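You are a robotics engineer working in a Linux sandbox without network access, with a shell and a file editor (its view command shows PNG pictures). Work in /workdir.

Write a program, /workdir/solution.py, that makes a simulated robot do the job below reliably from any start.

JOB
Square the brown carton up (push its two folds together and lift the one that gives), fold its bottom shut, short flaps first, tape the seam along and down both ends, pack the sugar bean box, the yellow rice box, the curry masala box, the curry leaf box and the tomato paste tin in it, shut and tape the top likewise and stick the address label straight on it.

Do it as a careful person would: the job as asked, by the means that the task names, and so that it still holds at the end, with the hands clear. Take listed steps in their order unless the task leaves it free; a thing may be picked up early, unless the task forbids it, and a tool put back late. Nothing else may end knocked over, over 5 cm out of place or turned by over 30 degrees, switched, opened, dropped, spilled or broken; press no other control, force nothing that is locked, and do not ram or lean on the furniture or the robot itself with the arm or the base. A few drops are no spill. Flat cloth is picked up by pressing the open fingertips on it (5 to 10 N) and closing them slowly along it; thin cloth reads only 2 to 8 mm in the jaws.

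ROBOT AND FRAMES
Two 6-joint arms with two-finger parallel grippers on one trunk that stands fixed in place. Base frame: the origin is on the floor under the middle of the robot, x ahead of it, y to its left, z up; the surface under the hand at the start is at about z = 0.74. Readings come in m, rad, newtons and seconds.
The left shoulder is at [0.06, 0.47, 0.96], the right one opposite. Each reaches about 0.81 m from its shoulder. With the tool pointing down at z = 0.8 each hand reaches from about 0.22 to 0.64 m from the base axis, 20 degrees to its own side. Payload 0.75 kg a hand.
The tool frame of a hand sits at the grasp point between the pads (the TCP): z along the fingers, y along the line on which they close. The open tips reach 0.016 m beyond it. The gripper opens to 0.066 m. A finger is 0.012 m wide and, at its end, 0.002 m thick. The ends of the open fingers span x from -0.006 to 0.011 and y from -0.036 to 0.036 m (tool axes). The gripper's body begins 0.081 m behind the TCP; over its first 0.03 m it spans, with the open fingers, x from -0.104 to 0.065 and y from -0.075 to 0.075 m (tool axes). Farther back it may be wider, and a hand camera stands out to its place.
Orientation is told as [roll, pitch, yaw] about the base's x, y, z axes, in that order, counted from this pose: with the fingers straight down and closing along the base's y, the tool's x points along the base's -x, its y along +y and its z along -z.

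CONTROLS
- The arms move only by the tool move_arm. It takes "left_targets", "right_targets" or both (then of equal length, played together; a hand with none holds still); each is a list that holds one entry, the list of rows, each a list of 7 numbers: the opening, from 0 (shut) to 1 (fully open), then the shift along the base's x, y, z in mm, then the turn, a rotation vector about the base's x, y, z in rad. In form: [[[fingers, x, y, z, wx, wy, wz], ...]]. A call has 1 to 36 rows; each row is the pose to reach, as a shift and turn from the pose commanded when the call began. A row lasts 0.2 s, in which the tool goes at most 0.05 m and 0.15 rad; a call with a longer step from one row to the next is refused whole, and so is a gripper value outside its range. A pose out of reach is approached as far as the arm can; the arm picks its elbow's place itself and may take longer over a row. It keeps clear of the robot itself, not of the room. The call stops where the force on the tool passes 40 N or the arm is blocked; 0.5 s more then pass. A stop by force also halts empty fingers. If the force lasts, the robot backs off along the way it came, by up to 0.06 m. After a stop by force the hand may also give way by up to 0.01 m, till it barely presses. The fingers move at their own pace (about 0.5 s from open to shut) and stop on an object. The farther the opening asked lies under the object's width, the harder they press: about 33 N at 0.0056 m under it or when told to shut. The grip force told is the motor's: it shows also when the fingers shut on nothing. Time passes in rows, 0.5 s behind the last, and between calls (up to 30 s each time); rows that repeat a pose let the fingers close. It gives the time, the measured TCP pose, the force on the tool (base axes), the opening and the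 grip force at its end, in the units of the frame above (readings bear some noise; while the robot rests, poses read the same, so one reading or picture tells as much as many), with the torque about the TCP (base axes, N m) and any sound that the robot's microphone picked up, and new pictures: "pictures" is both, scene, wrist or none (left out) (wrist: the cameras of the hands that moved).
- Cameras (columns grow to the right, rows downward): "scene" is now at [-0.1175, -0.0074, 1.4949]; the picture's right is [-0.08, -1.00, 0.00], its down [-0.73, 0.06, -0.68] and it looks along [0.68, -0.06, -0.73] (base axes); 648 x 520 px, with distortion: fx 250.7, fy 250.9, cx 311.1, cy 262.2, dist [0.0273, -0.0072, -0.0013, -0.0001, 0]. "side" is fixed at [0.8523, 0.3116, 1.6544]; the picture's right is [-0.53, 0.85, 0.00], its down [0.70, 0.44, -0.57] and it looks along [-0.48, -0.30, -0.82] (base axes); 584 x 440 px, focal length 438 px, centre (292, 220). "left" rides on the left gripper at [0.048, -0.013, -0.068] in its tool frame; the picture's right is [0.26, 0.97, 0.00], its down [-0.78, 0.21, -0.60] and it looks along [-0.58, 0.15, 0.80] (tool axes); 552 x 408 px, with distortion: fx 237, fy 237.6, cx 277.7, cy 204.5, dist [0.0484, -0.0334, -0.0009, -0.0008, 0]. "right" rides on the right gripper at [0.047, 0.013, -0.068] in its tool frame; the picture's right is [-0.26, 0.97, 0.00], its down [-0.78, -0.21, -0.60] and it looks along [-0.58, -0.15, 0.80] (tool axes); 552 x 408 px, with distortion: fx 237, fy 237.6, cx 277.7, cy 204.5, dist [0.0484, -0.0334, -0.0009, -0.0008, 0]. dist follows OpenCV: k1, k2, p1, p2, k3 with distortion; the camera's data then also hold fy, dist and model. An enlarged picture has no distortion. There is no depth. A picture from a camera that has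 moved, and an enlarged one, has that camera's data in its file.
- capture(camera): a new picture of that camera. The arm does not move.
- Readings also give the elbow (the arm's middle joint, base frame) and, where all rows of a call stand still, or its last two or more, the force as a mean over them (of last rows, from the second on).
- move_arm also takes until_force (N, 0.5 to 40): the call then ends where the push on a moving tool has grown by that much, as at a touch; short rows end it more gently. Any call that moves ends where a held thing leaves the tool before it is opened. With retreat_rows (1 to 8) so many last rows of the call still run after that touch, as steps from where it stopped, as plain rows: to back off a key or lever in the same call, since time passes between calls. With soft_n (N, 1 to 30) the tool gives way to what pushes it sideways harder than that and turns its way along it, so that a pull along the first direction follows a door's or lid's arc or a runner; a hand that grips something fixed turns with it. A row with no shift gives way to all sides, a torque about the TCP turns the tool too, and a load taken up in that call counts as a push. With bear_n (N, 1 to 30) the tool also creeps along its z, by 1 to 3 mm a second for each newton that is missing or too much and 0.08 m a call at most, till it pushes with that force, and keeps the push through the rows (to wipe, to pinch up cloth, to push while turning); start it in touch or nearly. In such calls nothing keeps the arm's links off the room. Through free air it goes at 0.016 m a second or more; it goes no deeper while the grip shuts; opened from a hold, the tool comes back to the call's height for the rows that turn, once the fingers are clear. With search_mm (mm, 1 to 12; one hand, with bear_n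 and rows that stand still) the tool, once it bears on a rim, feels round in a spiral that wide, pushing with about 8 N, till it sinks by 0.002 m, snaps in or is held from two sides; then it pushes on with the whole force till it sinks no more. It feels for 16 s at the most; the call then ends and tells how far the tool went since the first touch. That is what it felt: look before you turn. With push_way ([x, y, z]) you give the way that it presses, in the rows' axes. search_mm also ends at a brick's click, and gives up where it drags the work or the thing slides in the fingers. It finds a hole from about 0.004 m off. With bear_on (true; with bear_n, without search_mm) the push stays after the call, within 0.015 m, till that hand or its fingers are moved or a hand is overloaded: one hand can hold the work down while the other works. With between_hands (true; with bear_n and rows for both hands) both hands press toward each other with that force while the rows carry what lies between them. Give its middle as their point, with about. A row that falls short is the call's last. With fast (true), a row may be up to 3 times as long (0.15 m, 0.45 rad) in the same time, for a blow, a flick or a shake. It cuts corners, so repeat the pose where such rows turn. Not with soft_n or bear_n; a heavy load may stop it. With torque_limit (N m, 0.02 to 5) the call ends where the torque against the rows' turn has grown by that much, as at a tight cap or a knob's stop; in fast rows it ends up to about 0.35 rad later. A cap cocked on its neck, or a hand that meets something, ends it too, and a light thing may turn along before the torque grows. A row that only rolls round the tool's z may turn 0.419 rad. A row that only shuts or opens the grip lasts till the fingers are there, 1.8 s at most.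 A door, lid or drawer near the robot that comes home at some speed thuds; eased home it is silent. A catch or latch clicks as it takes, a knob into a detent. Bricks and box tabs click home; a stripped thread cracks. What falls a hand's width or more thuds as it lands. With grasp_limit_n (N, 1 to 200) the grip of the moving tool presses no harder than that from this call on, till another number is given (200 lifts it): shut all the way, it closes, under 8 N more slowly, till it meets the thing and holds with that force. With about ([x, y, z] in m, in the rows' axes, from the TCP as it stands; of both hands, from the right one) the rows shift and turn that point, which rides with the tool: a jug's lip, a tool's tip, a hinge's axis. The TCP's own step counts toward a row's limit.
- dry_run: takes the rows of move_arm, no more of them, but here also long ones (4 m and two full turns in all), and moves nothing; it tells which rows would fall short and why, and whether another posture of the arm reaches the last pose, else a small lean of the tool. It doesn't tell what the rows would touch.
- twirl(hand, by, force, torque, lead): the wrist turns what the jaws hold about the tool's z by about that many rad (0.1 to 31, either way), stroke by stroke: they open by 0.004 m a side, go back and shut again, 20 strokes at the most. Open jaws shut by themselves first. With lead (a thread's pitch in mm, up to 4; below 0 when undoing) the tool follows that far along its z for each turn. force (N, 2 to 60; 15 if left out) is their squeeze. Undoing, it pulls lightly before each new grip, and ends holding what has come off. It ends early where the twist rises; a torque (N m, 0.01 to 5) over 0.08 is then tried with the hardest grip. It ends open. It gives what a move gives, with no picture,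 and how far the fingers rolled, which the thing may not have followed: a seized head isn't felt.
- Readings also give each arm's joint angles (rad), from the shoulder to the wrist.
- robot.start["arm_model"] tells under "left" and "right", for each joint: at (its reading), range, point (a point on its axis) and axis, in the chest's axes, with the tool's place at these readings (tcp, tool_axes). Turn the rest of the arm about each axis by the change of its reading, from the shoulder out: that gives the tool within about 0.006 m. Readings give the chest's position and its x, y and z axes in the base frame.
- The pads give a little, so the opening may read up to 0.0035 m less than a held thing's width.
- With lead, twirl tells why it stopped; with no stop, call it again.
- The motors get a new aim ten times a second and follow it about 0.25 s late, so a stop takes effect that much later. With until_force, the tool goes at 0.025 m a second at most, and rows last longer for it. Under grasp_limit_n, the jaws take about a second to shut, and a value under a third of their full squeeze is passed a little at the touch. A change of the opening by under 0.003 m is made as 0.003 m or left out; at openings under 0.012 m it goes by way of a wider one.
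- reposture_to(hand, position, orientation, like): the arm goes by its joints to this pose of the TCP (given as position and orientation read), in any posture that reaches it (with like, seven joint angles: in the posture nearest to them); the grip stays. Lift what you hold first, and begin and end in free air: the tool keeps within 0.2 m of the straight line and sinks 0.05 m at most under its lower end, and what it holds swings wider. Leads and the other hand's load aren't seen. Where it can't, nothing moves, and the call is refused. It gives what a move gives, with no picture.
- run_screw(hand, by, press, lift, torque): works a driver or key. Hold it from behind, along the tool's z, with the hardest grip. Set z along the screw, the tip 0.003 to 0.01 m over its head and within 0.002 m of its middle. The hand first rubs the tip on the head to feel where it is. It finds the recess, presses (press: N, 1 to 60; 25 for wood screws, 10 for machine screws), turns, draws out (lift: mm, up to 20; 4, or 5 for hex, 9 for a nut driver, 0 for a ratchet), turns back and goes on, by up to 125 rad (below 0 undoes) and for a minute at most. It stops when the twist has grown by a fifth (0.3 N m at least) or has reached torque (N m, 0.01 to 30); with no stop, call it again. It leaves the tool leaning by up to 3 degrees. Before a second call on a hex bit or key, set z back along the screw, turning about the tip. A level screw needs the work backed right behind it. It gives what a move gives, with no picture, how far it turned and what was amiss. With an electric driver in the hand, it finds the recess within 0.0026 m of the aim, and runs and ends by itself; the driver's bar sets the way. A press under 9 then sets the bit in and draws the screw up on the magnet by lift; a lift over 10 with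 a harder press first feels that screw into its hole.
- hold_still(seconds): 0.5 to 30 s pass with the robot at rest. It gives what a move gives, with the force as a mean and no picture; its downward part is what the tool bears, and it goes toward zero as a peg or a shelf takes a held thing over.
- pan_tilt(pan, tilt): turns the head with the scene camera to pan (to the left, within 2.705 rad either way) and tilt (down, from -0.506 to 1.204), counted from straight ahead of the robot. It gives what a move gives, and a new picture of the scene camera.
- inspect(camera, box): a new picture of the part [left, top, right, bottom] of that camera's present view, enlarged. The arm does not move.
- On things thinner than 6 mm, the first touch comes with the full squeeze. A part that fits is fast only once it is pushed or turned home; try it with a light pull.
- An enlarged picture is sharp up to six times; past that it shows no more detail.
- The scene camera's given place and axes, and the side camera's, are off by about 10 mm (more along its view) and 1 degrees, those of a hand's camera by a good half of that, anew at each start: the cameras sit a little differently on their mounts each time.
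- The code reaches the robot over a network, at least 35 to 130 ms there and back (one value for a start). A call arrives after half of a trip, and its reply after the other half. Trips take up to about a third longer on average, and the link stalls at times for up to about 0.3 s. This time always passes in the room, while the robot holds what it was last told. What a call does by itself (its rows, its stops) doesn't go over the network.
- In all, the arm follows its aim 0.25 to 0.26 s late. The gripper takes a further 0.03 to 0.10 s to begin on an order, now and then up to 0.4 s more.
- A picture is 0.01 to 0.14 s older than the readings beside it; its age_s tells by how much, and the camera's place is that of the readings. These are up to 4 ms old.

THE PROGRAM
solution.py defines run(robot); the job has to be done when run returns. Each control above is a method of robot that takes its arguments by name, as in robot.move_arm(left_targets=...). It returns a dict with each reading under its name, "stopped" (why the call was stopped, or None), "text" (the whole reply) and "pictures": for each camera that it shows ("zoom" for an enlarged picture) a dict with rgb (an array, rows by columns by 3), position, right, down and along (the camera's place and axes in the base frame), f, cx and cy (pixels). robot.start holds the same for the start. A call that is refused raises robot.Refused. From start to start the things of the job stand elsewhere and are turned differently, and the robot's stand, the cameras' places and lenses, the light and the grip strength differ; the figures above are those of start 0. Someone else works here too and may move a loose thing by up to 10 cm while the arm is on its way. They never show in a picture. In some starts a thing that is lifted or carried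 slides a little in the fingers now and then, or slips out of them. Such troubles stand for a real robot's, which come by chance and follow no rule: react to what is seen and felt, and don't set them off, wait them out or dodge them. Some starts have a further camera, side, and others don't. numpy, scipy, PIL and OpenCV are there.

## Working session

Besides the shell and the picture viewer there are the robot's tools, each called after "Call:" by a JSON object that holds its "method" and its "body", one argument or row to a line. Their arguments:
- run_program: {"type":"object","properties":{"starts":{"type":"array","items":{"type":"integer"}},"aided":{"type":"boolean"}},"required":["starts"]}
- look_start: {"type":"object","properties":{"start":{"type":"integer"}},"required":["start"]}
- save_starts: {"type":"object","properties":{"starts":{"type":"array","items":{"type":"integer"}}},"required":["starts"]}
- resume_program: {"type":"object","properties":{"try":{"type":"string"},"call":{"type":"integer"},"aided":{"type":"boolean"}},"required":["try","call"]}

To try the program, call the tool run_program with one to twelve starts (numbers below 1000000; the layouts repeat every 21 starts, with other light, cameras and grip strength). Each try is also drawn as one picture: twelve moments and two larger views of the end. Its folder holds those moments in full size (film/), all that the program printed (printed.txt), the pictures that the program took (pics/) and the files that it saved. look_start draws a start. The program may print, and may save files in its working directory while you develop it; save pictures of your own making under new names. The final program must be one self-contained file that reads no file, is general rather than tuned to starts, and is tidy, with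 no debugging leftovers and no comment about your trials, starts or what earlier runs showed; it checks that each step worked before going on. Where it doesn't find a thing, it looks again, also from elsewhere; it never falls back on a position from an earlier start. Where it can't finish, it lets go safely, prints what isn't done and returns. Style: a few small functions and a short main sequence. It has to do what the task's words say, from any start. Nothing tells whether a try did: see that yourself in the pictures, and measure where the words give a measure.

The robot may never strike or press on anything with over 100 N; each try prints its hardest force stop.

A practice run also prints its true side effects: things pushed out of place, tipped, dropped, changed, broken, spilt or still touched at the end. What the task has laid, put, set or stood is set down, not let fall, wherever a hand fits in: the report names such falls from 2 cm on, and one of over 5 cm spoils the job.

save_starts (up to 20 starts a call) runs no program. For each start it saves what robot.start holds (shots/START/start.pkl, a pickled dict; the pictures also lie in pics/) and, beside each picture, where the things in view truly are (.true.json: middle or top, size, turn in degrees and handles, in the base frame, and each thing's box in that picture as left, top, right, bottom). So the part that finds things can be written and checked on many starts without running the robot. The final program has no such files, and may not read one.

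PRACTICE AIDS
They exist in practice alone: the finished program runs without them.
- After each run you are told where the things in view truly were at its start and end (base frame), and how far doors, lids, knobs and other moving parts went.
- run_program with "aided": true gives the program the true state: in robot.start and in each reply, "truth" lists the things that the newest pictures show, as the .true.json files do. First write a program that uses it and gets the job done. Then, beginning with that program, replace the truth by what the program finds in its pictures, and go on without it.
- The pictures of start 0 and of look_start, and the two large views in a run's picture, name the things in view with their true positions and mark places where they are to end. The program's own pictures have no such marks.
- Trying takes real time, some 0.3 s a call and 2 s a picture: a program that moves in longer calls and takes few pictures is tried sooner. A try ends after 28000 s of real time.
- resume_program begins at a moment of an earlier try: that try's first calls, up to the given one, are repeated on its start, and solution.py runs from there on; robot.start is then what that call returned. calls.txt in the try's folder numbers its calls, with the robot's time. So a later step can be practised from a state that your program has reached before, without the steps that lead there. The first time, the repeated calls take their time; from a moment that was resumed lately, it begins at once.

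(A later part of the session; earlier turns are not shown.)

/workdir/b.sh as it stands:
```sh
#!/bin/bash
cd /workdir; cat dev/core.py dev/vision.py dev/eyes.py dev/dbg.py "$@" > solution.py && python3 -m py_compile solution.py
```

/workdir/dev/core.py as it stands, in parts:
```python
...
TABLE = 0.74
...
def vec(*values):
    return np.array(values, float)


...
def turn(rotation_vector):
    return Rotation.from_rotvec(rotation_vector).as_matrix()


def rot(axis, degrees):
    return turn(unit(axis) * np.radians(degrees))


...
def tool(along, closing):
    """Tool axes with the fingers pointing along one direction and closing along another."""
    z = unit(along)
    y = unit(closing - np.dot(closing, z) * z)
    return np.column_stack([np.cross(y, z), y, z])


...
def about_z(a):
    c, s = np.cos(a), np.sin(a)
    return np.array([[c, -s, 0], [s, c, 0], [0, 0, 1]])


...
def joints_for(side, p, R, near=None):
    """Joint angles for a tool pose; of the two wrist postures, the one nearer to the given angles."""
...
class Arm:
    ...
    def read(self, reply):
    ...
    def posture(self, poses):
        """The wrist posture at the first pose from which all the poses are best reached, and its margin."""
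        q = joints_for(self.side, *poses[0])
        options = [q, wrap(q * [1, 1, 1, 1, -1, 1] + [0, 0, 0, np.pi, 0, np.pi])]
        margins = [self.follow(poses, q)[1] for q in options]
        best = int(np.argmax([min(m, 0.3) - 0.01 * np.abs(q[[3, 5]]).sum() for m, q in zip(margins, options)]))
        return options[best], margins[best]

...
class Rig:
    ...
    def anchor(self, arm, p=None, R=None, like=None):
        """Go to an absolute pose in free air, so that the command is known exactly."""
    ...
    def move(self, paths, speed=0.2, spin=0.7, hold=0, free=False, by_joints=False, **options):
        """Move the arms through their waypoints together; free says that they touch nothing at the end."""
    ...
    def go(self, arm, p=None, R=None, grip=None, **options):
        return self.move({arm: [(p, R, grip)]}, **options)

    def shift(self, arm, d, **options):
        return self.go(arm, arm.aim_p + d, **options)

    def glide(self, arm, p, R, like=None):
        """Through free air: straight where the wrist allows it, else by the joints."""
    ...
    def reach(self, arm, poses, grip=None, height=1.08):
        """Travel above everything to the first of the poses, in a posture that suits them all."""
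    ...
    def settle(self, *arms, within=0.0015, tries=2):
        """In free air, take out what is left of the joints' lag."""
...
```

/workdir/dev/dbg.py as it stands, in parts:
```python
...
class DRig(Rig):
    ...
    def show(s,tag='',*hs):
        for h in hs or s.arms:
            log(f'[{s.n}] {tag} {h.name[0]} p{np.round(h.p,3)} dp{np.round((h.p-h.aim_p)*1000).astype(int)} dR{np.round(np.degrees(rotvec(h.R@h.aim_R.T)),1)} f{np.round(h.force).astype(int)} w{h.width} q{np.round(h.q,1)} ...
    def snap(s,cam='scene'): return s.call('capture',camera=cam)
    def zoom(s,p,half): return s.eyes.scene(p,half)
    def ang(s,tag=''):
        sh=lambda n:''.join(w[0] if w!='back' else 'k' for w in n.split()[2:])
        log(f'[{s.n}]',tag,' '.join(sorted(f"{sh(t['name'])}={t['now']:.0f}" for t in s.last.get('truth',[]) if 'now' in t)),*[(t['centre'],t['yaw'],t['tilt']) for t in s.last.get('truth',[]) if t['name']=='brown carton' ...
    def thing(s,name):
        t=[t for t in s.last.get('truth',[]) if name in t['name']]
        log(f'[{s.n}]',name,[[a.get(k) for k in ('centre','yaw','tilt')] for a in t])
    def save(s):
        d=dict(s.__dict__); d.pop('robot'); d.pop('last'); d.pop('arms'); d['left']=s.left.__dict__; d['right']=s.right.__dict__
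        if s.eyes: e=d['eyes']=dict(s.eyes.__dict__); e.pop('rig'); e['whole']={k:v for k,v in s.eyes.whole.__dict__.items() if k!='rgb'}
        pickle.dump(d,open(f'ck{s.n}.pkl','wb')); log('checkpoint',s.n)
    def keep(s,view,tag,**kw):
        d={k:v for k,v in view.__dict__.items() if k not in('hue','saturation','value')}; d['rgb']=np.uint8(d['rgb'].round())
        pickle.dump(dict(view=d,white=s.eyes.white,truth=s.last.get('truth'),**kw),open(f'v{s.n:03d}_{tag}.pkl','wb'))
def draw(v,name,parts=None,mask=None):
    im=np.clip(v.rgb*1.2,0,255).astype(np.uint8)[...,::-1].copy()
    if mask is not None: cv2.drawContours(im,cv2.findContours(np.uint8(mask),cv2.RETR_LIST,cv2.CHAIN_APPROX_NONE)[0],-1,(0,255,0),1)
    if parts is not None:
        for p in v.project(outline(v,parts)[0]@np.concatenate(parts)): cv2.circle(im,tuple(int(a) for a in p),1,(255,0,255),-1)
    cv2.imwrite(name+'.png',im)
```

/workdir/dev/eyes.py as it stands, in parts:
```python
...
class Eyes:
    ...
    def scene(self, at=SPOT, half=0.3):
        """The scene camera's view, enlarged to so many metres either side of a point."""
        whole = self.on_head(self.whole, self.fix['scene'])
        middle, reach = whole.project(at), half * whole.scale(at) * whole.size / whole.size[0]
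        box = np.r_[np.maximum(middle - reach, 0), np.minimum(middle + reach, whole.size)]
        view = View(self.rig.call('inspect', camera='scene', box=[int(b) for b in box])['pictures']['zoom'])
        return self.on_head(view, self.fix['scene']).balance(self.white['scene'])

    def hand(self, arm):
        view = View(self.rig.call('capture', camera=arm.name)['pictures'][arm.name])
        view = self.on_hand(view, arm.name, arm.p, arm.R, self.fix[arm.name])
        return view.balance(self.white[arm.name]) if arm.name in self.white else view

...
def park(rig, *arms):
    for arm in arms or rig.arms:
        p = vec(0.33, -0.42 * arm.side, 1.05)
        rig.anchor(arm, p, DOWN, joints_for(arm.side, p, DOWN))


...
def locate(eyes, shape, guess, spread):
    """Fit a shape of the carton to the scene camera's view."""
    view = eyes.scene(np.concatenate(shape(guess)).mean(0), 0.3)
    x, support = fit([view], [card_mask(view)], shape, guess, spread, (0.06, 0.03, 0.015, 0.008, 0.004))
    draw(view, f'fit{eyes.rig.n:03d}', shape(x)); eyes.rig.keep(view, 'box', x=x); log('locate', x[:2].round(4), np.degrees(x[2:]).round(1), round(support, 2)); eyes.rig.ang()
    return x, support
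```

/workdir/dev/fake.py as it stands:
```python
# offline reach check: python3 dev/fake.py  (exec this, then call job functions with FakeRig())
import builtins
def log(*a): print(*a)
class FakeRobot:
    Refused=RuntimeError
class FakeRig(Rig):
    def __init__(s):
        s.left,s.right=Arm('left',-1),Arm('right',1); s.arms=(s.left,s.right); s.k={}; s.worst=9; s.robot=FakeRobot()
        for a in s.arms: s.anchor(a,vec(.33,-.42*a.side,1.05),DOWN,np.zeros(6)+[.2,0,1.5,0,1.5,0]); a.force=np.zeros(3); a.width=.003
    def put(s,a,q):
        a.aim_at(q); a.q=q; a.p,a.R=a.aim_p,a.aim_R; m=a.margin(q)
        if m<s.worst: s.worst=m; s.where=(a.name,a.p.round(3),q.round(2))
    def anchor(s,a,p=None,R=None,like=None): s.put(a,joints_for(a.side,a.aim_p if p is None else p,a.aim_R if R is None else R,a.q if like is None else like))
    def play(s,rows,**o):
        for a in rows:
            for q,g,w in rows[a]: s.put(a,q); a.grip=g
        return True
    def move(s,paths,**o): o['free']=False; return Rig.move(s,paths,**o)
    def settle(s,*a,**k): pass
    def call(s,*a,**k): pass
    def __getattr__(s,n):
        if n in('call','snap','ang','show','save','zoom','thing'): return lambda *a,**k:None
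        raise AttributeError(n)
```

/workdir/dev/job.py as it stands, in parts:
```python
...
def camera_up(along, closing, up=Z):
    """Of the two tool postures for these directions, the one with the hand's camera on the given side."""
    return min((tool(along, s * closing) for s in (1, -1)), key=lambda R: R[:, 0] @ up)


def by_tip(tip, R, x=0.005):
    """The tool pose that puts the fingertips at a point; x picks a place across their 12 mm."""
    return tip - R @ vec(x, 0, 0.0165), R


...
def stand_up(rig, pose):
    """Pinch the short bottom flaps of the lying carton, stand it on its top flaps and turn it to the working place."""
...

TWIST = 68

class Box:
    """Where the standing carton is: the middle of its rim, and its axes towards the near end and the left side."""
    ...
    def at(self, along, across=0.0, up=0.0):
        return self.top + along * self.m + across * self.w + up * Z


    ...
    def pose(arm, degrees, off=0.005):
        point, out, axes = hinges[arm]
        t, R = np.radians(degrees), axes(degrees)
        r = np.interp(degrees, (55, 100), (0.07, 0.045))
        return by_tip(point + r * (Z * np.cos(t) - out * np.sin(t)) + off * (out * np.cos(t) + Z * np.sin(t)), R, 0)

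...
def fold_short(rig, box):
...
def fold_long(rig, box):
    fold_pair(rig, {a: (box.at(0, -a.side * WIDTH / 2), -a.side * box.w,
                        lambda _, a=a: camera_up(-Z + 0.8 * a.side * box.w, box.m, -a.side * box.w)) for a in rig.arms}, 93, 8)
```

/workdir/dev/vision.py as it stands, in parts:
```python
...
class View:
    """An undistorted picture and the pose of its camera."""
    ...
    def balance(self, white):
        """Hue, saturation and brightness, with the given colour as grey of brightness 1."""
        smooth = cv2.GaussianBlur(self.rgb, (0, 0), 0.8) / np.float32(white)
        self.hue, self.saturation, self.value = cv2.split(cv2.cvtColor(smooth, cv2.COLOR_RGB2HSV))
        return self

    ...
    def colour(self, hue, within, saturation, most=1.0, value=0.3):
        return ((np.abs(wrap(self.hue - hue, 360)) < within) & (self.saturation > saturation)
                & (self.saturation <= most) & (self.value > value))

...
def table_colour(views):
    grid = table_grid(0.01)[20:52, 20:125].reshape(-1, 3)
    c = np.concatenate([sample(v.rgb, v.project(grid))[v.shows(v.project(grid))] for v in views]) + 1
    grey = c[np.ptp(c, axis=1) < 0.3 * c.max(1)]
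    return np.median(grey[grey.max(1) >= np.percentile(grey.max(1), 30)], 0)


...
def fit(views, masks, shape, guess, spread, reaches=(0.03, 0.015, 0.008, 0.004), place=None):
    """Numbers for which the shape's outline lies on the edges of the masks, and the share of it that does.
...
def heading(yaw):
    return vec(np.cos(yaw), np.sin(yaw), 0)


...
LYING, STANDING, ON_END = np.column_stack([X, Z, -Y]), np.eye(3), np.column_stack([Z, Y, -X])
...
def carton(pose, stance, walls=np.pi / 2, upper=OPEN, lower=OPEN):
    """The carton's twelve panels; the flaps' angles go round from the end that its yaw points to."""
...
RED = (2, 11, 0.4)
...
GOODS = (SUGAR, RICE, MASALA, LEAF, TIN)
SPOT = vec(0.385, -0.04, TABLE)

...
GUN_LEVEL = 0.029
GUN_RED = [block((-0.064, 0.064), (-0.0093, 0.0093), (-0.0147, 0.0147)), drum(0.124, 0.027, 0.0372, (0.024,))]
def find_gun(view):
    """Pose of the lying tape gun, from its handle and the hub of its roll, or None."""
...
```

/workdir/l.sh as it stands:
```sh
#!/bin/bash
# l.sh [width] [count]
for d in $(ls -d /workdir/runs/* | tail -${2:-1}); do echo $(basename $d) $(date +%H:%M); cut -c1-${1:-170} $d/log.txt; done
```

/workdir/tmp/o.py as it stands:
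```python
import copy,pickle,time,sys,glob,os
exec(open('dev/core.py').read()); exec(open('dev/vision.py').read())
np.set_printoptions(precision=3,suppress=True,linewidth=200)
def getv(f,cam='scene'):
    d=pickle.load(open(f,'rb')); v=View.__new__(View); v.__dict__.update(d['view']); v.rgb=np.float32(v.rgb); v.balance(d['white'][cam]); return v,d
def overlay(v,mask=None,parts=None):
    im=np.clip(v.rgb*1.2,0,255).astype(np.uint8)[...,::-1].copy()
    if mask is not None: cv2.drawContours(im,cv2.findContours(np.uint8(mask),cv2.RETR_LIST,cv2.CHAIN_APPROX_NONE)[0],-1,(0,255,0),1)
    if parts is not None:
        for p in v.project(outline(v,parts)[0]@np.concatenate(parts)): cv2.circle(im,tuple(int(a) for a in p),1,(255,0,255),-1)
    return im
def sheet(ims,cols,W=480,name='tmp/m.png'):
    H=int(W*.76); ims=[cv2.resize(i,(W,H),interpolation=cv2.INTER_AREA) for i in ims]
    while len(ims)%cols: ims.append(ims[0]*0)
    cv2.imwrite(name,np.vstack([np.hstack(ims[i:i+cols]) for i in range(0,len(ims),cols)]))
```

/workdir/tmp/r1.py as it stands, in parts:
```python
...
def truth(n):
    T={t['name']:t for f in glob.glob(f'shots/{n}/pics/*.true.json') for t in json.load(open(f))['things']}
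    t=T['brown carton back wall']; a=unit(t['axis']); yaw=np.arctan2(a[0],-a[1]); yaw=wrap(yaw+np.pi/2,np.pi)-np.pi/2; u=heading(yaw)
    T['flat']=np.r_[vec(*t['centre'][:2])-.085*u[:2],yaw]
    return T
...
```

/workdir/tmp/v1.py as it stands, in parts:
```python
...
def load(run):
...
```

View /workdir/tmp/m.png

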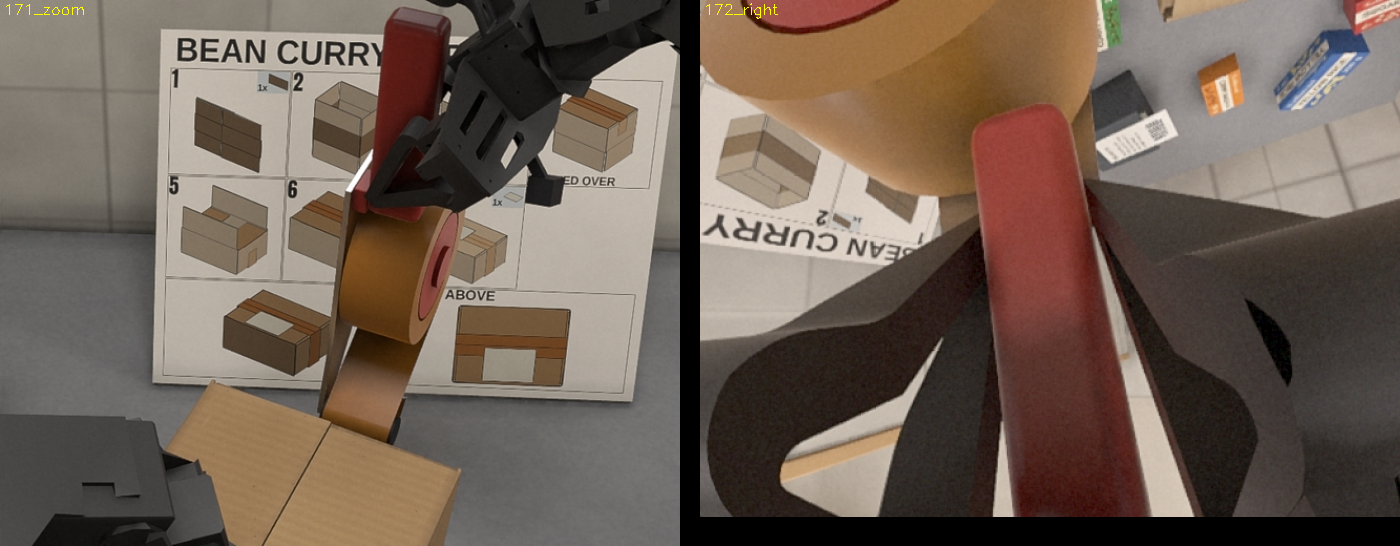

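```bash
cd /workdir && cat > dev/job2.py <<'EOF'


# ---------------------------------------------------------------- taping

ROLLER = vec(0.232, -0.036, 0.003)


class Gun:
    """The tape gun in the right hand. Its axes: along the handle, towards the roll, and up as it lies."""

    def __init__(self, rig, eyes):
        self.rig, self.eyes, self.arm, self.home = rig, eyes, rig.right, None

    def tool_pose(self, origin, axes):
        R = axes @ self.axes.T
        return origin - R @ self.origin, R

    def upright(self, roller, m, lean):
        """The tool pose for a place of the roller, with the handle leaning towards m."""
        axes = rot(np.cross(Z, m), lean) @ np.column_stack([-Z, -m, np.cross(Z, m)])
        return self.tool_pose(roller - axes @ ROLLER, axes)

    def grasp(self, pose):
        """The poses of the hand above and on the handle; it leans so that the handle comes to rest against the palm."""
        d, e, _ = about_z(pose[2]).T
        p = vec(*pose[:2], TABLE + GUN_LEVEL - 0.006) + 0.04 * d
        for tilt in (0, 2, -2, 4, -4, 6, -6, 9, -9):
            R = rot(d, tilt) @ tool(rot(e, -44) @ -Z, -e)
            way = [(p + 0.06 * Z, R), (p, R)]
            if self.arm.posture(way)[1] > 0.03:
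                break
        return way

    def take(self, pose):
        rig, arm = self.rig, self.arm
        way = self.grasp(pose)
        rig.reach(arm, way, 1.0, height=0.95)
        rig.go(arm, *way[1], speed=0.08, free=True)
        rig.settle(arm)
        rig.go(arm, grip=0, hold=4)
        rig.show('shut', arm)
        self.home = pose if self.home is None else self.home
        self.origin, self.axes = arm.R.T @ (vec(*pose[:2], TABLE + GUN_LEVEL) - arm.p), arm.R.T @ about_z(pose[2])
        arm.load = (4.0, self.origin + self.axes @ vec(0.11, 0.005, 0))
        rig.shift(arm, 0.05 * Z, speed=0.06)
        rig.anchor(arm, vec(0.36, -0.36, 1.02), arm.aim_R)
        self.origin, self.axes = rot(Y, -5) @ self.origin, rot(Y, -5) @ self.axes

    def measure(self):
        """See how the gun has settled in the fingers."""
        arm = self.arm

        def held(x):
            return turn(x[3:]) @ self.origin + x[:3], turn(x[3:]) @ self.axes

        def shape(x):
            origin, axes = held(x)
            return [arm.p + (origin + part @ axes.T) @ arm.R.T for part in GUN_RED]

        view = self.eyes.scene(np.concatenate(shape(np.zeros(6))).mean(0), 0.2)
        x, support = fit([view], [view.colour(*RED, value=0.15)], shape, np.zeros(6), vec(0.004, 0.002, 0.004, 0.01, 0.1, 0.01),
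                         (0.025, 0.012, 0.006, 0.004))
        draw(view, f'fit{self.rig.n:03d}', shape(x)); self.rig.keep(view, 'gun', p=arm.p, R=arm.R, origin=self.origin, axes=self.axes); log('gun', (x[:3] * 1000).round(1), np.degrees(x[3:]).round(1), round(support, 2))
        self.origin, self.axes = held(x)
        return support

    def put_back(self):
        rig, arm = self.rig, self.arm
        p, R = self.tool_pose(vec(*self.home[:2], TABLE + GUN_LEVEL), about_z(self.home[2]))
        q = arm.posture([(p + 0.06 * Z, R), (p, R)])[0]
        rig.anchor(arm, vec(0.36, -0.36, 1.05), arm.aim_R)
        rig.anchor(arm, vec(0.36, -0.36, 1.02), R, q)
        rig.glide(arm, p + 0.06 * Z, R, q)
        rig.go(arm, p + 0.012 * Z, speed=0.06, free=True)
        rig.settle(arm)
        rig.snap(); rig.thing('gun'); rig.show('over', arm)
        rig.go(arm, p - 0.003 * Z, speed=0.03)
        arm.load = (0.0, np.zeros(3))
        rig.go(arm, p)
        rig.snap(); rig.thing('gun'); rig.show('down', arm)
        rig.go(arm, grip=1.0, hold=2)
        rig.shift(arm, 0.06 * Z, speed=0.08)
        park(rig, arm)


def hold_shut(rig, box):
    """Press both long flaps down near the near end, with one open finger on each."""
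    p, R = by_tip(box.at(0.08), camera_up(-Z - 0.3 * box.m, box.w, box.m), 0)
    rig.reach(rig.left, [(p + 0.08 * Z, R), (p, R)], 1.0, height=p[2] + 0.09)
    rig.go(rig.left, p - 0.014 * Z, speed=0.05)
    rig.show('hold', rig.left)


def tape_seam(rig, box, gun):
    """Roll the tape up the far wall, along the seam and down the near wall, and cut it."""
    left, right = rig.arms

    def way(*points):
        return [gun.upright(box.at(along - 0.122, 0, up + 0.0025), box.m, lean) for along, up, lean in points]

    def roll(*points):
        for pt in points:
            rig.move({right: way(pt)}, speed=0.04, spin=0.4, hold=1); B = np.array([box.m, box.w, Z])
            log(rig.n, pt, (B @ (right.p + right.R @ (gun.origin + gun.axes @ ROLLER) - box.at(pt[0] - .122, 0, pt[1] + .0025)) * 1000).round(), (B @ right.force).round())

    start = (-0.04, -0.048, 3)
    p, R = way(start)[0]
    beside = p + vec(-0.05, -0.17, 0.04)
    rig.anchor(right, beside, R, joints_for(right.side, beside, R, right.posture(way(start, (0.25, 0, 50)))[0]))
    gun.measure()
    rig.move({right: way(start)}, speed=0.1, free=True)
    rig.settle(right)
    gun.measure(); rig.save()
    roll((-0.016, -0.048, 3), (0.012, -0.048, 3), (0.012, -0.012, 3), (0.012, -0.001, 5), (0.014, 0.002, 8),
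         (0.03, -0.006, 10), (0.08, -0.006, 10))
    pin, R = by_tip(box.at(-0.067, 0.05, 0.0025), camera_up(-Z - 0.35 * box.w, box.m, box.w), 0)
    rig.shift(left, 0.05 * Z, speed=0.06)
    rig.shift(left, 0.2 * box.w + 0.04 * Z)
    rig.glide(left, pin + 0.06 * Z + 0.2 * box.w, R)
    roll((0.16, -0.006, 15), (0.23, -0.006, 25))
    rig.go(left, pin + 0.03 * Z, free=True)
    rig.go(left, pin - 0.016 * Z, speed=0.05)
    roll((0.255, -0.004, 25), (0.27, -0.004, 30), (0.272, -0.008, 45), (0.262, -0.02, 50), (0.246, -0.02, 50),
         (0.238, -0.025, 50), (0.238, -0.068, 50), (0.238, -0.068, 44), (0.238, -0.068, 32), (0.29, -0.055, 35), (0.31, 0.03, 50))
    rig.shift(left, 0.06 * Z, speed=0.08)
    park(rig, left)
EOF
cat > tmp/r3.py <<'EOF'
exec(open('tmp/r1.py').read().split("if __name__")[0]); exec(open('dev/job2.py').read())
def log(*a): pass
Gun.measure=lambda s:1
def gunpose(n):
    t=truth(n)['red tape gun']; a=np.radians(t['yaw']); return np.r_[vec(*t['handles'][0][:2])+.005*heading(a)[:2],a]
def trial(f):
    g.worst=9
    try: f()
    except Failed as e: return 'FAIL'
    return f'{g.worst:5.2f}{g.where[0][0]}'
if __name__=='__main__':
 for h in (.186,.1025):
  for x,y,yaw in [(x,y,yaw) for x in (.35,.37,.39) for y in (-.02,-.05,-.08) for yaw in (152,158,164)]:
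    g=FakeRig(); b=Box(vec(x,y,np.radians(yaw)),h); gun=Gun(g,None); gun.take(gunpose(11)); out=[]
    p=(g.right.aim_p,g.right.aim_R,g.right.q); park(g)
    out=[trial(lambda:fold_short(g,b)),trial(lambda:fold_long(g,b)),trial(lambda:hold_shut(g,b))]; g.anchor(g.right,*p)
    print(h,x,y,yaw,*out,trial(lambda:tape_seam(g,b,gun)),g.where[1])
EOF
python3 tmp/r3.py
```

```text
Traceback (most recent call last):
  File "/workdir/tmp/r3.py", line 14, in <module>
    g=FakeRig(); b=Box(vec(x,y,np.radians(yaw)),h); gun=Gun(g,None); gun.take(gunpose(11)); out=[]
                                                                              ~~~~~~~^^^^
  File "/workdir/tmp/r3.py", line 5, in gunpose
    t=truth(n)['red tape gun']; a=np.radians(t['yaw']); return np.r_[vec(*t['handles'][0][:2])+.005*heading(a)[:2],a]
      ~~~~~~~~^^^^^^^^^^^^^^^^
KeyError: 'red tape gun'
```

```bash
cd /workdir && ls dev/job2.py tmp/r3.py && python3 - <<'EOF'
import json,glob
for n in range(20):
    out=[]
    for f in glob.glob(f'/workdir/shots/{n}/pics/*.true.json'):
        for t in json.load(open(f))['things']:
            if 'gun' in t['name']: out.append((f.split('_')[-1][:5],t['name'],t['handles'][0],t['yaw']))
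    print(n,out[:1])
EOF
```

```text
dev/job2.py
tmp/r3.py
0 []
1 []
2 []
3 []
4 []
5 []
6 []
7 []
8 []
9 [('side.', 'red tape gun', [0.337, -0.389, 0.769], 12.0)]
10 []
11 []
12 []
13 []
14 []
15 []
16 []
17 []
18 []
19 []
```

```bash
cd /workdir && ls runs | tail -45 | tr '\n' ' '; ls runs/047_start0 runs/050* | head -40; ls tmp/*.py | tr '\n' ' '; ls tmp/*.pkl 2>/dev/null
```

```text
012_start11 013_start11 014_start11 015_start11 016_start11 017_start11 018_start11 019_start11 020_start11 021_start11 022_start11 023_start11 024_start11 025_start11 026_start11 026_start2 026_start5 027_start11 028_start11 029_start11 030_start11 031_start11 032_start11 033_start11 034_start11 035_start11 036_start11 037_start11 038_start11 039_start11 040_start11 041_start11 042_start11 043_start11 044_start11 045_start11 046_start11 047_start0 047_start3 047_start7 048_start0 048_start15 049_start15 050_start0 051_start0 runs/047_start0:
calls.txt
ck56.pkl
film
film.png
log.txt
pics
printed.txt
solution.py
v059_all.pkl
v060_bean.pkl
v061_rice.pkl
v062_masala.pkl
v063_gun.pkl
v064_label.pkl

runs/050_start0:
calls.txt
film
film.png
fit091.png
fit127.png
fit163.png
fit199.png
log.txt
pics
printed.txt
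solution.py
v091_box.pkl
v127_box.pkl
v163_box.pkl
v199_box.pkl
tmp/ana1.py tmp/ana2.py tmp/ana3.py tmp/ana4.py tmp/ana5.py tmp/cal1.py tmp/cal2.py tmp/cal3.py tmp/col.py tmp/g1.py tmp/k1.py tmp/k2.py tmp/lay.py tmp/o.py tmp/r1.py tmp/r2.py tmp/r3.py tmp/r4.py tmp/r5.py tmp/t1.py tmp/v1.py tmp/v2.py tmp/v3.py tmp/v4.py tmp/v5.py tmp/v6.py tmp/v7.py tmp/cal.pkl
```

```bash
cd /workdir && sed -i 's/gun.take(gunpose(11))/gun.take(gunpose(9))/' tmp/r3.py && python3 tmp/r3.py
```

```text
Traceback (most recent call last):
  File "/workdir/tmp/r3.py", line 17, in <module>
    print(h,x,y,yaw,*out,trial(lambda:tape_seam(g,b,gun)),g.where[1])
                         ~~~~~^^^^^^^^^^^^^^^^^^^^^^^^^^^
  File "/workdir/tmp/r3.py", line 8, in trial
    try: f()
         ~^^
  File "/workdir/tmp/r3.py", line 17, in <lambda>
    print(h,x,y,yaw,*out,trial(lambda:tape_seam(g,b,gun)),g.where[1])
                                      ~~~~~~~~~^^^^^^^^^
  File "<string>", line 114, in tape_seam
  File "<string>", line 104, in roll
  File "<string>", line 23, in __getattr__
AttributeError: n
```

```bash
cd /workdir && sed -i "s/s.k={}; s.worst=9;/s.k={}; s.n=0; s.worst=9;/" dev/fake.py && python3 tmp/r3.py
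```

```text
0.186 0.35 -0.02 152  0.40r  0.13r  0.64l -0.15l [0.45  0.028 0.978]
0.186 0.35 -0.02 158  0.32r  0.38r  0.77l -0.14l [0.433 0.006 0.988]
0.186 0.35 -0.02 164  0.20r  0.35r  0.74l  0.27l [0.43  0.015 0.988]
0.186 0.35 -0.05 152  0.58r  0.22r  0.58l -0.15l [0.523 0.147 1.001]
0.186 0.35 -0.05 158  0.54r  0.48r  0.64l -0.15l [0.442 0.01  0.978]
0.186 0.35 -0.05 164  0.47r  0.56r  0.55l -0.15l [ 0.428 -0.014  0.973]
0.186 0.35 -0.08 152  0.51l  0.32r  0.40l -0.15l [0.512 0.124 0.996]
0.186 0.35 -0.08 158  0.47l  0.54l  0.38l -0.15l [0.467 0.042 0.987]
0.186 0.35 -0.08 164  0.43l  0.61l  0.23l -0.15l [ 0.434 -0.008  0.976]
0.186 0.37 -0.02 152  0.24r  0.20r  0.60l -0.15l [0.539 0.179 1.   ]
0.186 0.37 -0.02 158  0.10r  0.29r  0.72l -0.15l [0.447 0.012 0.971]
0.186 0.37 -0.02 164 -0.15r  0.66r  0.71l -0.10l [0.45  0.015 0.988]
0.186 0.37 -0.05 152  0.49r  0.29r  0.44l -0.15l [0.53  0.154 0.995]
0.186 0.37 -0.05 158  0.41r  0.51r  0.59l -0.15l [0.489 0.07  0.988]
0.186 0.37 -0.05 164  0.32r  0.43r  0.49l -0.15l [0.458 0.018 0.979]
0.186 0.37 -0.08 152  0.47l  0.19l  0.19l -0.15l [0.519 0.131 0.991]
0.186 0.37 -0.08 158  0.44l  0.47l  0.31l -0.15l [0.524 0.134 1.002]
0.186 0.37 -0.08 164  0.39l  0.55l  0.12l -0.15l [0.462 0.024 0.981]
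0.186 0.39 -0.02 152 -0.15r  0.27r  0.45l -0.15l [0.545 0.185 0.994]
0.186 0.39 -0.02 158 -0.15r  0.50r  0.65l -0.15l [0.509 0.1   0.988]
0.186 0.39 -0.02 164 -0.15r -0.15r  0.66l -0.15r [ 0.569 -0.066  1.072]
0.186 0.39 -0.05 152  0.34r  0.24l  0.24l -0.15l [0.535 0.161 0.99 ]
0.186 0.39 -0.05 158  0.24r  0.37r  0.51l -0.15l [0.54  0.165 1.001]
0.186 0.39 -0.05 164  0.09r  0.27r  0.42l -0.15l [0.485 0.051 0.983]
0.186 0.39 -0.08 152  0.43l -0.15l -0.15l -0.15l [0.525 0.138 0.985]
0.186 0.39 -0.08 158  0.39l  0.30l  0.21l -0.15l [0.53  0.141 0.996]
0.186 0.39 -0.08 164  0.32l  0.49r -0.15l -0.15l [0.504 0.084 0.993]
0.1025 0.35 -0.02 152  0.38r  0.22r  0.70l  0.22l [ 0.435 -0.002  0.905]
0.1025 0.35 -0.02 158  0.36r  0.56r  0.68l  0.31l [0.433 0.006 0.845]
0.1025 0.35 -0.02 164  0.34r  0.63r  0.65l  0.38l [0.43  0.015 0.845]
0.1025 0.35 -0.05 152  0.47r  0.36r  0.63l -0.15l [ 0.43  -0.027  0.889]
0.1025 0.35 -0.05 158  0.45r  0.52l  0.59l  0.06l [ 0.433 -0.024  0.905]
0.1025 0.35 -0.05 164  0.43r  0.57l  0.56l  0.28l [ 0.43  -0.015  0.845]
0.1025 0.35 -0.08 152  0.43l  0.38l  0.54l -0.15l [0.479 0.029 0.905]
0.1025 0.35 -0.08 158  0.40l  0.45l  0.50l -0.15l [ 0.444 -0.021  0.895]
0.1025 0.35 -0.08 164  0.36l  0.50l  0.46l -0.15l [ 0.429 -0.044  0.89 ]
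0.1025 0.37 -0.02 152  0.33r  0.32r  0.64l -0.15l [ 0.455 -0.002  0.891]
0.1025 0.37 -0.02 158  0.31r  0.54l  0.66l  0.22l [0.453 0.006 0.905]
0.1025 0.37 -0.02 164  0.29r  0.57r  0.63l  0.31l [0.45  0.015 0.845]
0.1025 0.37 -0.05 152  0.42r  0.41l  0.57l -0.15l [0.501 0.057 0.905]
0.1025 0.37 -0.05 158  0.40r  0.47l  0.57l -0.15l [ 0.448 -0.019  0.889]
0.1025 0.37 -0.05 164  0.39r  0.52l  0.54l  0.08l [ 0.45  -0.015  0.905]
0.1025 0.37 -0.08 152  0.40l  0.33l  0.49l -0.15l [0.539 0.12  0.918]
0.1025 0.37 -0.08 158  0.36l  0.39l  0.48l -0.15l [0.474 0.011 0.9  ]
0.1025 0.37 -0.08 164  0.33l  0.45l  0.43l -0.15l [ 0.44  -0.035  0.888]
0.1025 0.39 -0.02 152  0.27r  0.40r  0.58l -0.15l [0.567 0.175 0.92 ]
0.1025 0.39 -0.02 158  0.25r  0.49l  0.64l -0.15l [0.473 0.007 0.89 ]
0.1025 0.39 -0.02 164  0.22r  0.46r  0.60l  0.22l [0.47  0.015 0.905]
0.1025 0.39 -0.05 152  0.37r  0.35l  0.50l -0.15l [0.556 0.151 0.917]
0.1025 0.39 -0.05 158  0.35r  0.42l  0.55l -0.15l [0.497 0.039 0.9  ]
0.1025 0.39 -0.05 164  0.33r  0.48l  0.51l -0.15l [ 0.465 -0.011  0.889]
0.1025 0.39 -0.08 152  0.36l  0.26l  0.40l -0.15l [0.545 0.128 0.914]
0.1025 0.39 -0.08 158  0.33l  0.34l  0.45l -0.15l [0.52  0.072 0.91 ]
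0.1025 0.39 -0.08 164  0.29l  0.40l  0.41l -0.15l [ 0.47  -0.005  0.893]
```

```bash
cd /workdir && python3 - <<'EOF'
s=open('dev/job2.py').read()
s=s.replace("by_tip(box.at(-0.067, 0.05, 0.0025), camera_up(-Z - 0.35 * box.w, box.m, box.w), 0)","by_tip(box.at(-0.03, 0.058, 0.0025), camera_up(-Z - 0.4 * box.w - 0.1 * box.m, box.m, box.w), 0)")
s=s.replace("rig.glide(left, pin + 0.06 * Z + 0.2 * box.w, R)","rig.glide(left, pin + 0.06 * Z + 0.17 * box.w + 0.08 * box.m, R)")
open('dev/job2.py','w').write(s)
EOF
python3 tmp/r3.py
```

```text
0.186 0.35 -0.02 152  0.40r  0.13r  0.64l -0.15r [0.084 0.131 1.104]
0.186 0.35 -0.02 158  0.32r  0.38r  0.77l  0.39l [0.346 0.197 1.018]
0.186 0.35 -0.02 164  0.20r  0.35r  0.74l  0.42r [ 0.533 -0.063  1.074]
0.186 0.35 -0.05 152  0.58r  0.22r  0.58l  0.27l [0.369 0.166 1.018]
0.186 0.35 -0.05 158  0.54r  0.48r  0.64l  0.45l [0.346 0.167 1.018]
0.186 0.35 -0.05 164  0.47r  0.56r  0.55l  0.56r [ 0.533 -0.093  1.074]
0.186 0.35 -0.08 152  0.51l  0.32r  0.40l  0.00l [ 0.405 -0.037  0.988]
0.186 0.35 -0.08 158  0.47l  0.54l  0.38l  0.28l [ 0.4   -0.031  0.988]
0.186 0.35 -0.08 164  0.43l  0.61l  0.23l  0.44l [ 0.395 -0.026  0.988]
0.186 0.37 -0.02 152  0.24r  0.20r  0.60l -0.15r [0.099 0.132 1.108]
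0.186 0.37 -0.02 158  0.10r  0.29r  0.72l  0.34l [0.366 0.197 1.018]
0.186 0.37 -0.02 164 -0.15r  0.66r  0.71l  0.20r [ 0.553 -0.063  1.074]
0.186 0.37 -0.05 152  0.49r  0.29r  0.44l  0.22l [ 0.425 -0.007  0.988]
0.186 0.37 -0.05 158  0.41r  0.51r  0.59l  0.40l [0.366 0.167 1.018]
0.186 0.37 -0.05 164  0.32r  0.43r  0.49l  0.40r [ 0.553 -0.093  1.074]
0.186 0.37 -0.08 152  0.47l  0.19l  0.19l -0.15l [ 0.422 -0.033  0.972]
0.186 0.37 -0.08 158  0.44l  0.47l  0.31l  0.03l [ 0.42  -0.031  0.988]
0.186 0.37 -0.08 164  0.39l  0.55l  0.12l  0.29l [ 0.415 -0.026  0.988]
0.186 0.39 -0.02 152 -0.15r  0.27r  0.45l -0.06r [0.119 0.134 1.109]
0.186 0.39 -0.02 158 -0.15r  0.50r  0.65l  0.29r [ 0.568 -0.082  1.074]
0.186 0.39 -0.02 164 -0.15r -0.15r  0.66l -0.15r [ 0.569 -0.066  1.072]
0.186 0.39 -0.05 152  0.34r  0.24l  0.24l -0.15l [ 0.443 -0.005  0.987]
0.186 0.39 -0.05 158  0.24r  0.37r  0.51l  0.22l [ 0.44  -0.001  0.988]
0.186 0.39 -0.05 164  0.09r  0.27r  0.42l  0.16r [ 0.573 -0.093  1.074]
0.186 0.39 -0.08 152  0.43l -0.15l -0.15l -0.15l [ 0.433 -0.024  0.968]
0.186 0.39 -0.08 158  0.39l  0.30l  0.21l -0.15l [ 0.437 -0.028  0.972]
0.186 0.39 -0.08 164  0.32l  0.49r -0.15l  0.02l [ 0.435 -0.026  0.988]
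0.1025 0.35 -0.02 152  0.38r  0.22r  0.70l  0.24l [0.369 0.196 0.934]
0.1025 0.35 -0.02 158  0.36r  0.56r  0.68l  0.44l [0.346 0.197 0.934]
0.1025 0.35 -0.02 164  0.34r  0.63r  0.65l  0.58l [0.395 0.034 0.844]
0.1025 0.35 -0.05 152  0.47r  0.36r  0.63l  0.30l [0.369 0.166 0.934]
0.1025 0.35 -0.05 158  0.45r  0.52l  0.59l  0.46l [ 0.4   -0.001  0.844]
0.1025 0.35 -0.05 164  0.43r  0.57l  0.56l  0.51l [0.395 0.004 0.844]
0.1025 0.35 -0.08 152  0.43l  0.38l  0.54l  0.31l [ 0.405 -0.037  0.844]
0.1025 0.35 -0.08 158  0.40l  0.45l  0.50l  0.37l [ 0.4   -0.031  0.844]
0.1025 0.35 -0.08 164  0.36l  0.50l  0.46l  0.43l [ 0.395 -0.026  0.844]
0.1025 0.37 -0.02 152  0.33r  0.32r  0.64l  0.19l [0.389 0.196 0.934]
0.1025 0.37 -0.02 158  0.31r  0.54l  0.66l  0.39l [0.366 0.197 0.934]
0.1025 0.37 -0.02 164  0.29r  0.57r  0.63l  0.54l [0.415 0.034 0.844]
0.1025 0.37 -0.05 152  0.42r  0.41l  0.57l  0.26l [0.389 0.166 0.934]
0.1025 0.37 -0.05 158  0.40r  0.47l  0.57l  0.41l [ 0.42  -0.001  0.844]
0.1025 0.37 -0.05 164  0.39r  0.52l  0.54l  0.46l [0.415 0.004 0.844]
0.1025 0.37 -0.08 152  0.40l  0.33l  0.49l  0.24l [ 0.425 -0.037  0.844]
0.1025 0.37 -0.08 158  0.36l  0.39l  0.48l  0.31l [ 0.42  -0.031  0.844]
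0.1025 0.37 -0.08 164  0.33l  0.45l  0.43l  0.37l [ 0.415 -0.026  0.844]
0.1025 0.39 -0.02 152  0.27r  0.40r  0.58l  0.15l [0.409 0.196 0.934]
0.1025 0.39 -0.02 158  0.25r  0.49l  0.64l  0.34l [0.386 0.197 0.934]
0.1025 0.39 -0.02 164  0.22r  0.46r  0.60l  0.43r [ 0.573 -0.063  0.991]
0.1025 0.39 -0.05 152  0.37r  0.35l  0.50l  0.21l [0.409 0.166 0.934]
0.1025 0.39 -0.05 158  0.35r  0.42l  0.55l  0.35l [ 0.44  -0.001  0.844]
0.1025 0.39 -0.05 164  0.33r  0.48l  0.51l  0.41l [0.435 0.004 0.844]
0.1025 0.39 -0.08 152  0.36l  0.26l  0.40l -0.11l [ 0.445 -0.037  0.904]
0.1025 0.39 -0.08 158  0.33l  0.34l  0.45l  0.24l [ 0.44  -0.031  0.844]
0.1025 0.39 -0.08 164  0.29l  0.40l  0.41l  0.31l [ 0.435 -0.026  0.844]
```

```bash
cd /workdir && sed -i 's/^SPOT = vec(0.385, -0.04, TABLE)/SPOT = vec(0.362, -0.045, TABLE)/' dev/vision.py && sed -i 's/^TWIST = 68/TWIST = 70/' dev/job.py && cat > dev/f4.py <<'EOF'
def run(robot):
    g=DRig(robot,'051_start0/ck96'); eyes=g.eyes; L,R=g.arms
    x=locate(eyes,tube,np.r_[.358,-.074,-1.41,np.pi/2],vec(.03,.04,.15,.3))[0]
    stand_up(g,x)
    sp=vec(.03,.03,.15)
    x=locate(eyes,lambda x:carton(x,STANDING),np.r_[SPOT[:2],np.radians(160)],sp)[0]; g.k['box']=x; g.save()
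    fold_short(g,Box(x,.186)); park(g)
    x=locate(eyes,lambda x:carton(x,STANDING,upper=np.radians([95,0,95,0])),x,sp)[0]
    fold_long(g,Box(x,.186)); park(g)
    x=locate(eyes,lambda x:carton(x,STANDING,upper=np.radians([95,55,95,55])),x,sp)[0]; g.k['box']=x; g.save()
    v=eyes.scene(vec(.42,-.36,TABLE),.3); g.keep(v,'gun'); pose=find_gun(v); log('gun',pose); g.thing('gun')
    box=Box(x,.186); hold_shut(g,box); g.snap(); g.ang()
    gun=Gun(g,eyes); gun.take(pose); g.k['gun']=(gun.origin,gun.axes,gun.home); g.save()
    tape_seam(g,box,gun); g.k['gun']=(gun.origin,gun.axes,gun.home); g.save(); gun.measure()
    gun.put_back(); g.zoom(box.top,.2); g.ang(); g.thing('gun'); g.save()
EOF
./b.sh dev/job.py dev/job2.py dev/f4.py
```

```text
(no output)
```

Call:
{"method": "resume_program", "body": {
  "try": "051_start0",
  "call": 96,
  "aided": true
}}

```text
start 0: the program crashed; ended at 227 s after 57 calls; force stops 0; side effects: pk carton back bottom is still touched; pk carton front bottom is still touched; pk gun is still touched; picture: runs/052_start0/film.png
truly, at the start (base frame, m): brown carton middle [0.35, -0.03, 0.742], turned -81.0 degrees; sugar bean box middle [0.329, 0.158, 0.761], turned 20.0 degrees; brown carton inside top [0.306, -0.037, 0.828], turned -81.0 degrees; yellow rice box middle [0.282, 0.334, 0.761], turned -127.0 degrees; curry masala box middle [0.521, 0.071, 0.755], turned 15.0 degrees; curry leaf box middle [0.45, 0.199, 0.754], turned -3.0 degrees; tomato paste tin middle [0.252, -0.398, 0.759], turned -117.0 degrees; address label middle [0.581, 0.265, 0.815], turned -123.0 degrees; brown carton left wall middle [0.344, 0.005, 0.749], turned to 2.0 degrees (shut 90.0, open 0.0); brown carton front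 bottom flap middle [0.257, -0.045, 0.742], turned to 0.0 degrees (shut 90.0, open 0.0); brown carton left bottom flap middle [0.255, -0.01, 0.749], turned to 0.0 degrees (shut 90.0, open 0.0); brown carton back wall middle [0.378, -0.197, 0.752], turned to 178.0 degrees (shut 90.0, open 0.0); brown carton left top flap middle [0.433, 0.02, 0.749], turned to 0.0 degrees (shut 90.0, open 0.0); brown carton front top flap middle [0.442, -0.014, 0.742], turned to 0.0 degrees (shut 90.0, open 0.0); brown carton back bottom flap middle [0.285, -0.213, 0.752], turned to 0.0 degrees (shut 90.0, open 0.0); brown carton back top flap middle [0.47, -0.182, 0.752], turned to 0.0 degrees (shut 90.0, open 0.0)
truly, at the end (base frame, m): brown carton middle [0.318, -0.129, 0.876], turned -22.0 degrees; sugar bean box middle [0.33, 0.17, 0.761], turned 11.0 degrees; brown carton inside top [0.351, -0.049, 0.921], turned -22.0 degrees; yellow rice box middle [0.282, 0.334, 0.761], turned -127.0 degrees; curry masala box middle [0.523, 0.071, 0.755], turned 15.0 degrees; curry leaf box middle [0.45, 0.199, 0.754], turned -3.0 degrees; tomato paste tin middle [0.252, -0.398, 0.759], turned -117.0 degrees; address label middle [0.581, 0.265, 0.815], turned -123.0 degrees; brown carton left bottom flap middle [0.279, -0.02, 0.923], turned to 90.0 degrees (shut 90.0, open 0.0); brown carton left wall middle [0.239, -0.004, 0.876], turned to 89.1 degrees (shut 90.0, open 0.0); red tape gun middle [0.436, -0.388, 0.812], turned 18.0 degrees; brown carton front bottom flap middle [0.334, -0.089, 0.928], turned to 88.5 degrees (shut 90.0, open 0.0); brown carton back bottom flap middle [0.369, -0.009, 0.927], turned to 90.3 degrees (shut 90.0, open 0.0); brown carton back wall middle [0.385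, 0.031, 0.876], turned to 90.9 degrees (shut 90.0, open 0.0); brown carton left top flap middle [0.239, -0.004, 0.787], turned to -0.0 degrees (shut 90.0, open 0.0); brown carton right bottom flap middle [0.425, -0.078, 0.92], turned to 94.1 degrees (shut 90.0, open 0.0)
truly, parts that move: brown carton left wall turns from 90 (shut) to 0 (open) degrees: 2 at the start, 2 to 135 on the way, 89.1 at the end; brown carton front bottom flap turns from 90 (shut) to 0 (open) degrees: 0 at the start, -1.4 to 88.5 on the way, 88.5 at the end; brown carton left bottom flap turns from 90 (shut) to 0 (open) degrees: 0 at the start, -2.9 to 141.7 on the way, 90 at the end; brown carton back wall turns from 90 (shut) to 0 (open) degrees: 178 at the start, 45 to 178 on the way, 90.9 at the end; brown carton left top flap turns from 90 (shut) to 0 (open) degrees: 0 at the start, 0 to 0 on the way, -0 at the end; brown carton front top flap turns from 90 (shut) to 0 (open) degrees: 0 at the start, -0.2 to 1.8 on the way, 1.8 at the end; brown carton back bottom flap turns from 90 (shut) to 0 (open) degrees: 0 at the start, -1.5 to 90.3 on the way, 90.3 at the end; brown carton back top flap turns from 90 (shut) to 0 (open) degrees: 0 at the start, 0 to 1.8 on the way, 0.8 at the end
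Traceback (most recent call last):
  File "solution.py", line 1159, in run
    gun=Gun(g,eyes); gun.take(pose); g.k['gun']=(gun.origin,gun.axes,gun.home); g.save()
                     ~~~~~~~~^^^^^^
  File "solution.py", line 1066, in take
    rig.anchor(arm, vec(0.36, -0.36, 1.02), arm.aim_R)
    ~~~~~~~~~~^^^^^^^^^^^^^^^^^^^^^^^^^^^^^^^^^^^^^^^^
  File "solution.py", line 249, in anchor
    self.call('reposture_to', hand=arm.name, position=p.tolist(), like=np.insert(q, 2, 0).tolist(),
    ~~~~~~~~~^^^^^^^^^^^^^^^^^^^^^^^^^^^^^^^^^^^^^^^^^^^^^^^^^^^^^^^^^^^^^^^^^^^^^^^^^^^^^^^^^^^^^^
  File "solution.py", line 788, in call
    s.n+=1; return Rig.call(s,name,**kw)
                   ~~~~~~~~^^^^^^^^^^^^^
  File "solution.py", line 241, in call
    return self.note(getattr(self.robot, name)(**arguments))
                     ~~~~~~~~~~~~~~~~~~~~~~~~~^^^^^^^^^^^^^
Refused: it found no way there; nothing moved
```

```bash
cd /workdir && ./l.sh
```

```text
052_start0 02:34
locate [ 0.3683 -0.06  ] [-79.   93.6] 0.73
[97]  kbf=0 kw=87 ltf=-0 rbf=0 rtf=0 rw=93 ([0.364, -0.069, 0.742], -79.0, 0)
pitch 33 0.17 0.2
[107] pinch l p[0.234 0.039 0.863] dp[ 1  1 -1] dR[-0.  -0.2  0. ] f[ 0 -1  4] w0.0025 q[ 1.6  0.7  1.6 -1.   1.3  2.2]
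[107] pinch r p[ 0.281 -0.2    0.864] dp[1 1 1] dR[0.1 0.1 0.1] f[-2 -3  2] w0.0025 q[ 1.3  0.2  2.5 -1.7  0.9  2.6]
[108] stood l p[0.334 0.096 0.998] dp[0 0 8] dR[-0.6 -0.7  0.1] f[ 4 -4  3] w0.0022 q[0.8 0.7 0.9 0.4 2.  0.9]
[108] stood r p[ 0.334 -0.148  0.992] dp[ 0 -1  2] dR[0.3 0.1 0. ] f[3 2 8] w0.0025 q[0.7 0.5 1.2 0.4 1.9 0.7]
locate [ 0.3554 -0.0499] [159.9] 0.76
[116]  fbf=0 ftf=1 kbf=0 lbf=-1 rbf=1 rw=90 ([0.323, -0.136, 0.876], -21.0, 90)
checkpoint 116
[124] held fbf=-1 kw=92 lbf=140 ltf=-0 lw=88 rbf=154 rtf=0 rw=88 ([0.316, -0.128, 0.876], -21.0, 90)
[124]  l p[ 0.266 -0.015  0.908] dp[ 8  0 10] dR[-1.1 -1.   0.2] f[ 7 -9  3] w0.0 q[ 1.2  0.6  1.2 -0.1  1.2 -2.3]
[124]  r p[ 0.442 -0.078  0.897] dp[-4  5  0] dR[-0.   0.3  0.4] f[-10  -6   1] w0.0 q[ 0.9  0.7  1.1 -0.2  1.3  1.3]
locate [ 0.3573 -0.046 ] [159.3] 0.66
[129]  fbf=-1 ftf=-0 kbf=-2 lbf=85 rbf=94 rw=88 ([0.317, -0.129, 0.876], -21.0, 90)
[135] held fbf=84 ftf=1 kbf=76 kw=91 lbf=89 lw=89 rbf=94 rw=89 ([0.319, -0.129, 0.876], -22.0, 90)
[135]  l p[ 0.373 -0.007  0.953] dp[-1 -4 12] dR[-1.5 -0.3  0.3] f[ 2 -2  9] w0.0 q[0.8 0.6 1.2 0.7 1.1 1.7]
[135]  r p[ 0.343 -0.086  0.949] dp[3 3 7] dR[ 0.9 -0.8 -0.1] f[2 4 8] w0.0 q[0.8 0.1 2.  0.5 0.4 2.4]
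locate [ 0.3558 -0.0442] [158.7] 0.56
[140]  fbf=51 ftf=1 kbf=46 kw=91 lbf=88 rbf=94 ([0.319, -0.129, 0.876], -22.0, 90)
checkpoint 140
gun [ 0.3659 -0.4284  0.3357]
[141] gun [[[0.436, -0.388, 0.769], 19.0, 0]]
[145] hold l p[ 0.279 -0.017  0.942] dp[ 2 -4 14] dR[-1.6 -0.9 -0.2] f[-2 -2 17] w0.0654 q[ 1.2  0.5  1.3 -0.2  1.1 -2.2]
[146]  fbf=88 ftf=2 kbf=90 kw=91 lbf=90 ltf=-0 lw=89 rbf=94 ([0.318, -0.129, 0.876], -22.0, 90)
[151] shut r p[ 0.405 -0.415  0.762] dp[ 1  0 -1] dR[-0.2 -0.1  0.1] f[-3 -2  5] w0.0217 q[0.  0.4 2.6 2.8 0.7 0. ]
```

```bash
cd /workdir && cat > tmp/g2.py <<'EOF'
exec(open('tmp/o.py').read())
out={}
for n in range(20):
    st=pickle.load(open(f'shots/{n}/start.pkl','rb')); res=[]
    for cam in ('side','scene'):
        if cam not in st['pictures']: continue
        v=View(st['pictures'][cam]); w=table_colour([v]); k=3
        v.rgb=cv2.resize(v.rgb,None,fx=k,fy=k,interpolation=cv2.INTER_CUBIC); v.f*=k; v.centre=v.centre*k; v.size=v.size*k; v.balance(w)
        p=find_gun(v)
        if p is not None: res.append(p)
    if res: out[n]=res[0]
    print(n,[np.r_[p[:2],np.degrees(p[2])].round(2) for p in res])
pickle.dump(out,open('tmp/guns.pkl','wb'))
EOF
python3 tmp/g2.py
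```

```text
0 [array([ 0.36, -0.45, 19.52]), array([ 0.39, -0.43, 19.33])]
1 [array([ 0.35, -0.29, 10.7 ])]
2 [array([  0.29,  -0.48, 351.97]), array([  0.27,  -0.51, 351.11])]
3 [array([ 0.4 , -0.37, 12.58]), array([ 0.4 , -0.35, 12.01])]
4 [array([ 0.3 , -0.44, 10.57])]
5 [array([ 0.35, -0.46, 26.27]), array([ 0.35, -0.46, 26.16])]
6 [array([ 0.43, -0.51, 35.34]), array([ 0.43, -0.53, 34.72])]
7 [array([ 0.38, -0.38, 13.87])]
8 [array([ 0.33, -0.36,  9.4 ]), array([ 0.34, -0.35,  9.  ])]
9 [array([ 0.33, -0.4 , 13.06]), array([ 0.32, -0.39, 13.52])]
10 [array([ 0.38, -0.39, 20.99])]
11 [array([ 0.34, -0.36,  9.96]), array([ 0.32, -0.36, 11.45])]
12 [array([ 0.39, -0.46, 22.1 ])]
13 [array([ 0.42, -0.46, 27.56]), array([ 0.42, -0.46, 27.06])]
14 [array([ 0.43, -0.35, 17.93]), array([ 0.44, -0.33, 17.99])]
15 [array([ 0.51, -0.44, 12.23])]
16 [array([ 0.31, -0.35,  7.64])]
17 [array([ 0.39, -0.31, 15.22]), array([ 0.38, -0.31, 17.04])]
18 [array([ 0.42, -0.35, 21.76]), array([ 0.42, -0.32, 23.42])]
19 [array([ 0.44, -0.45, 36.01])]
```

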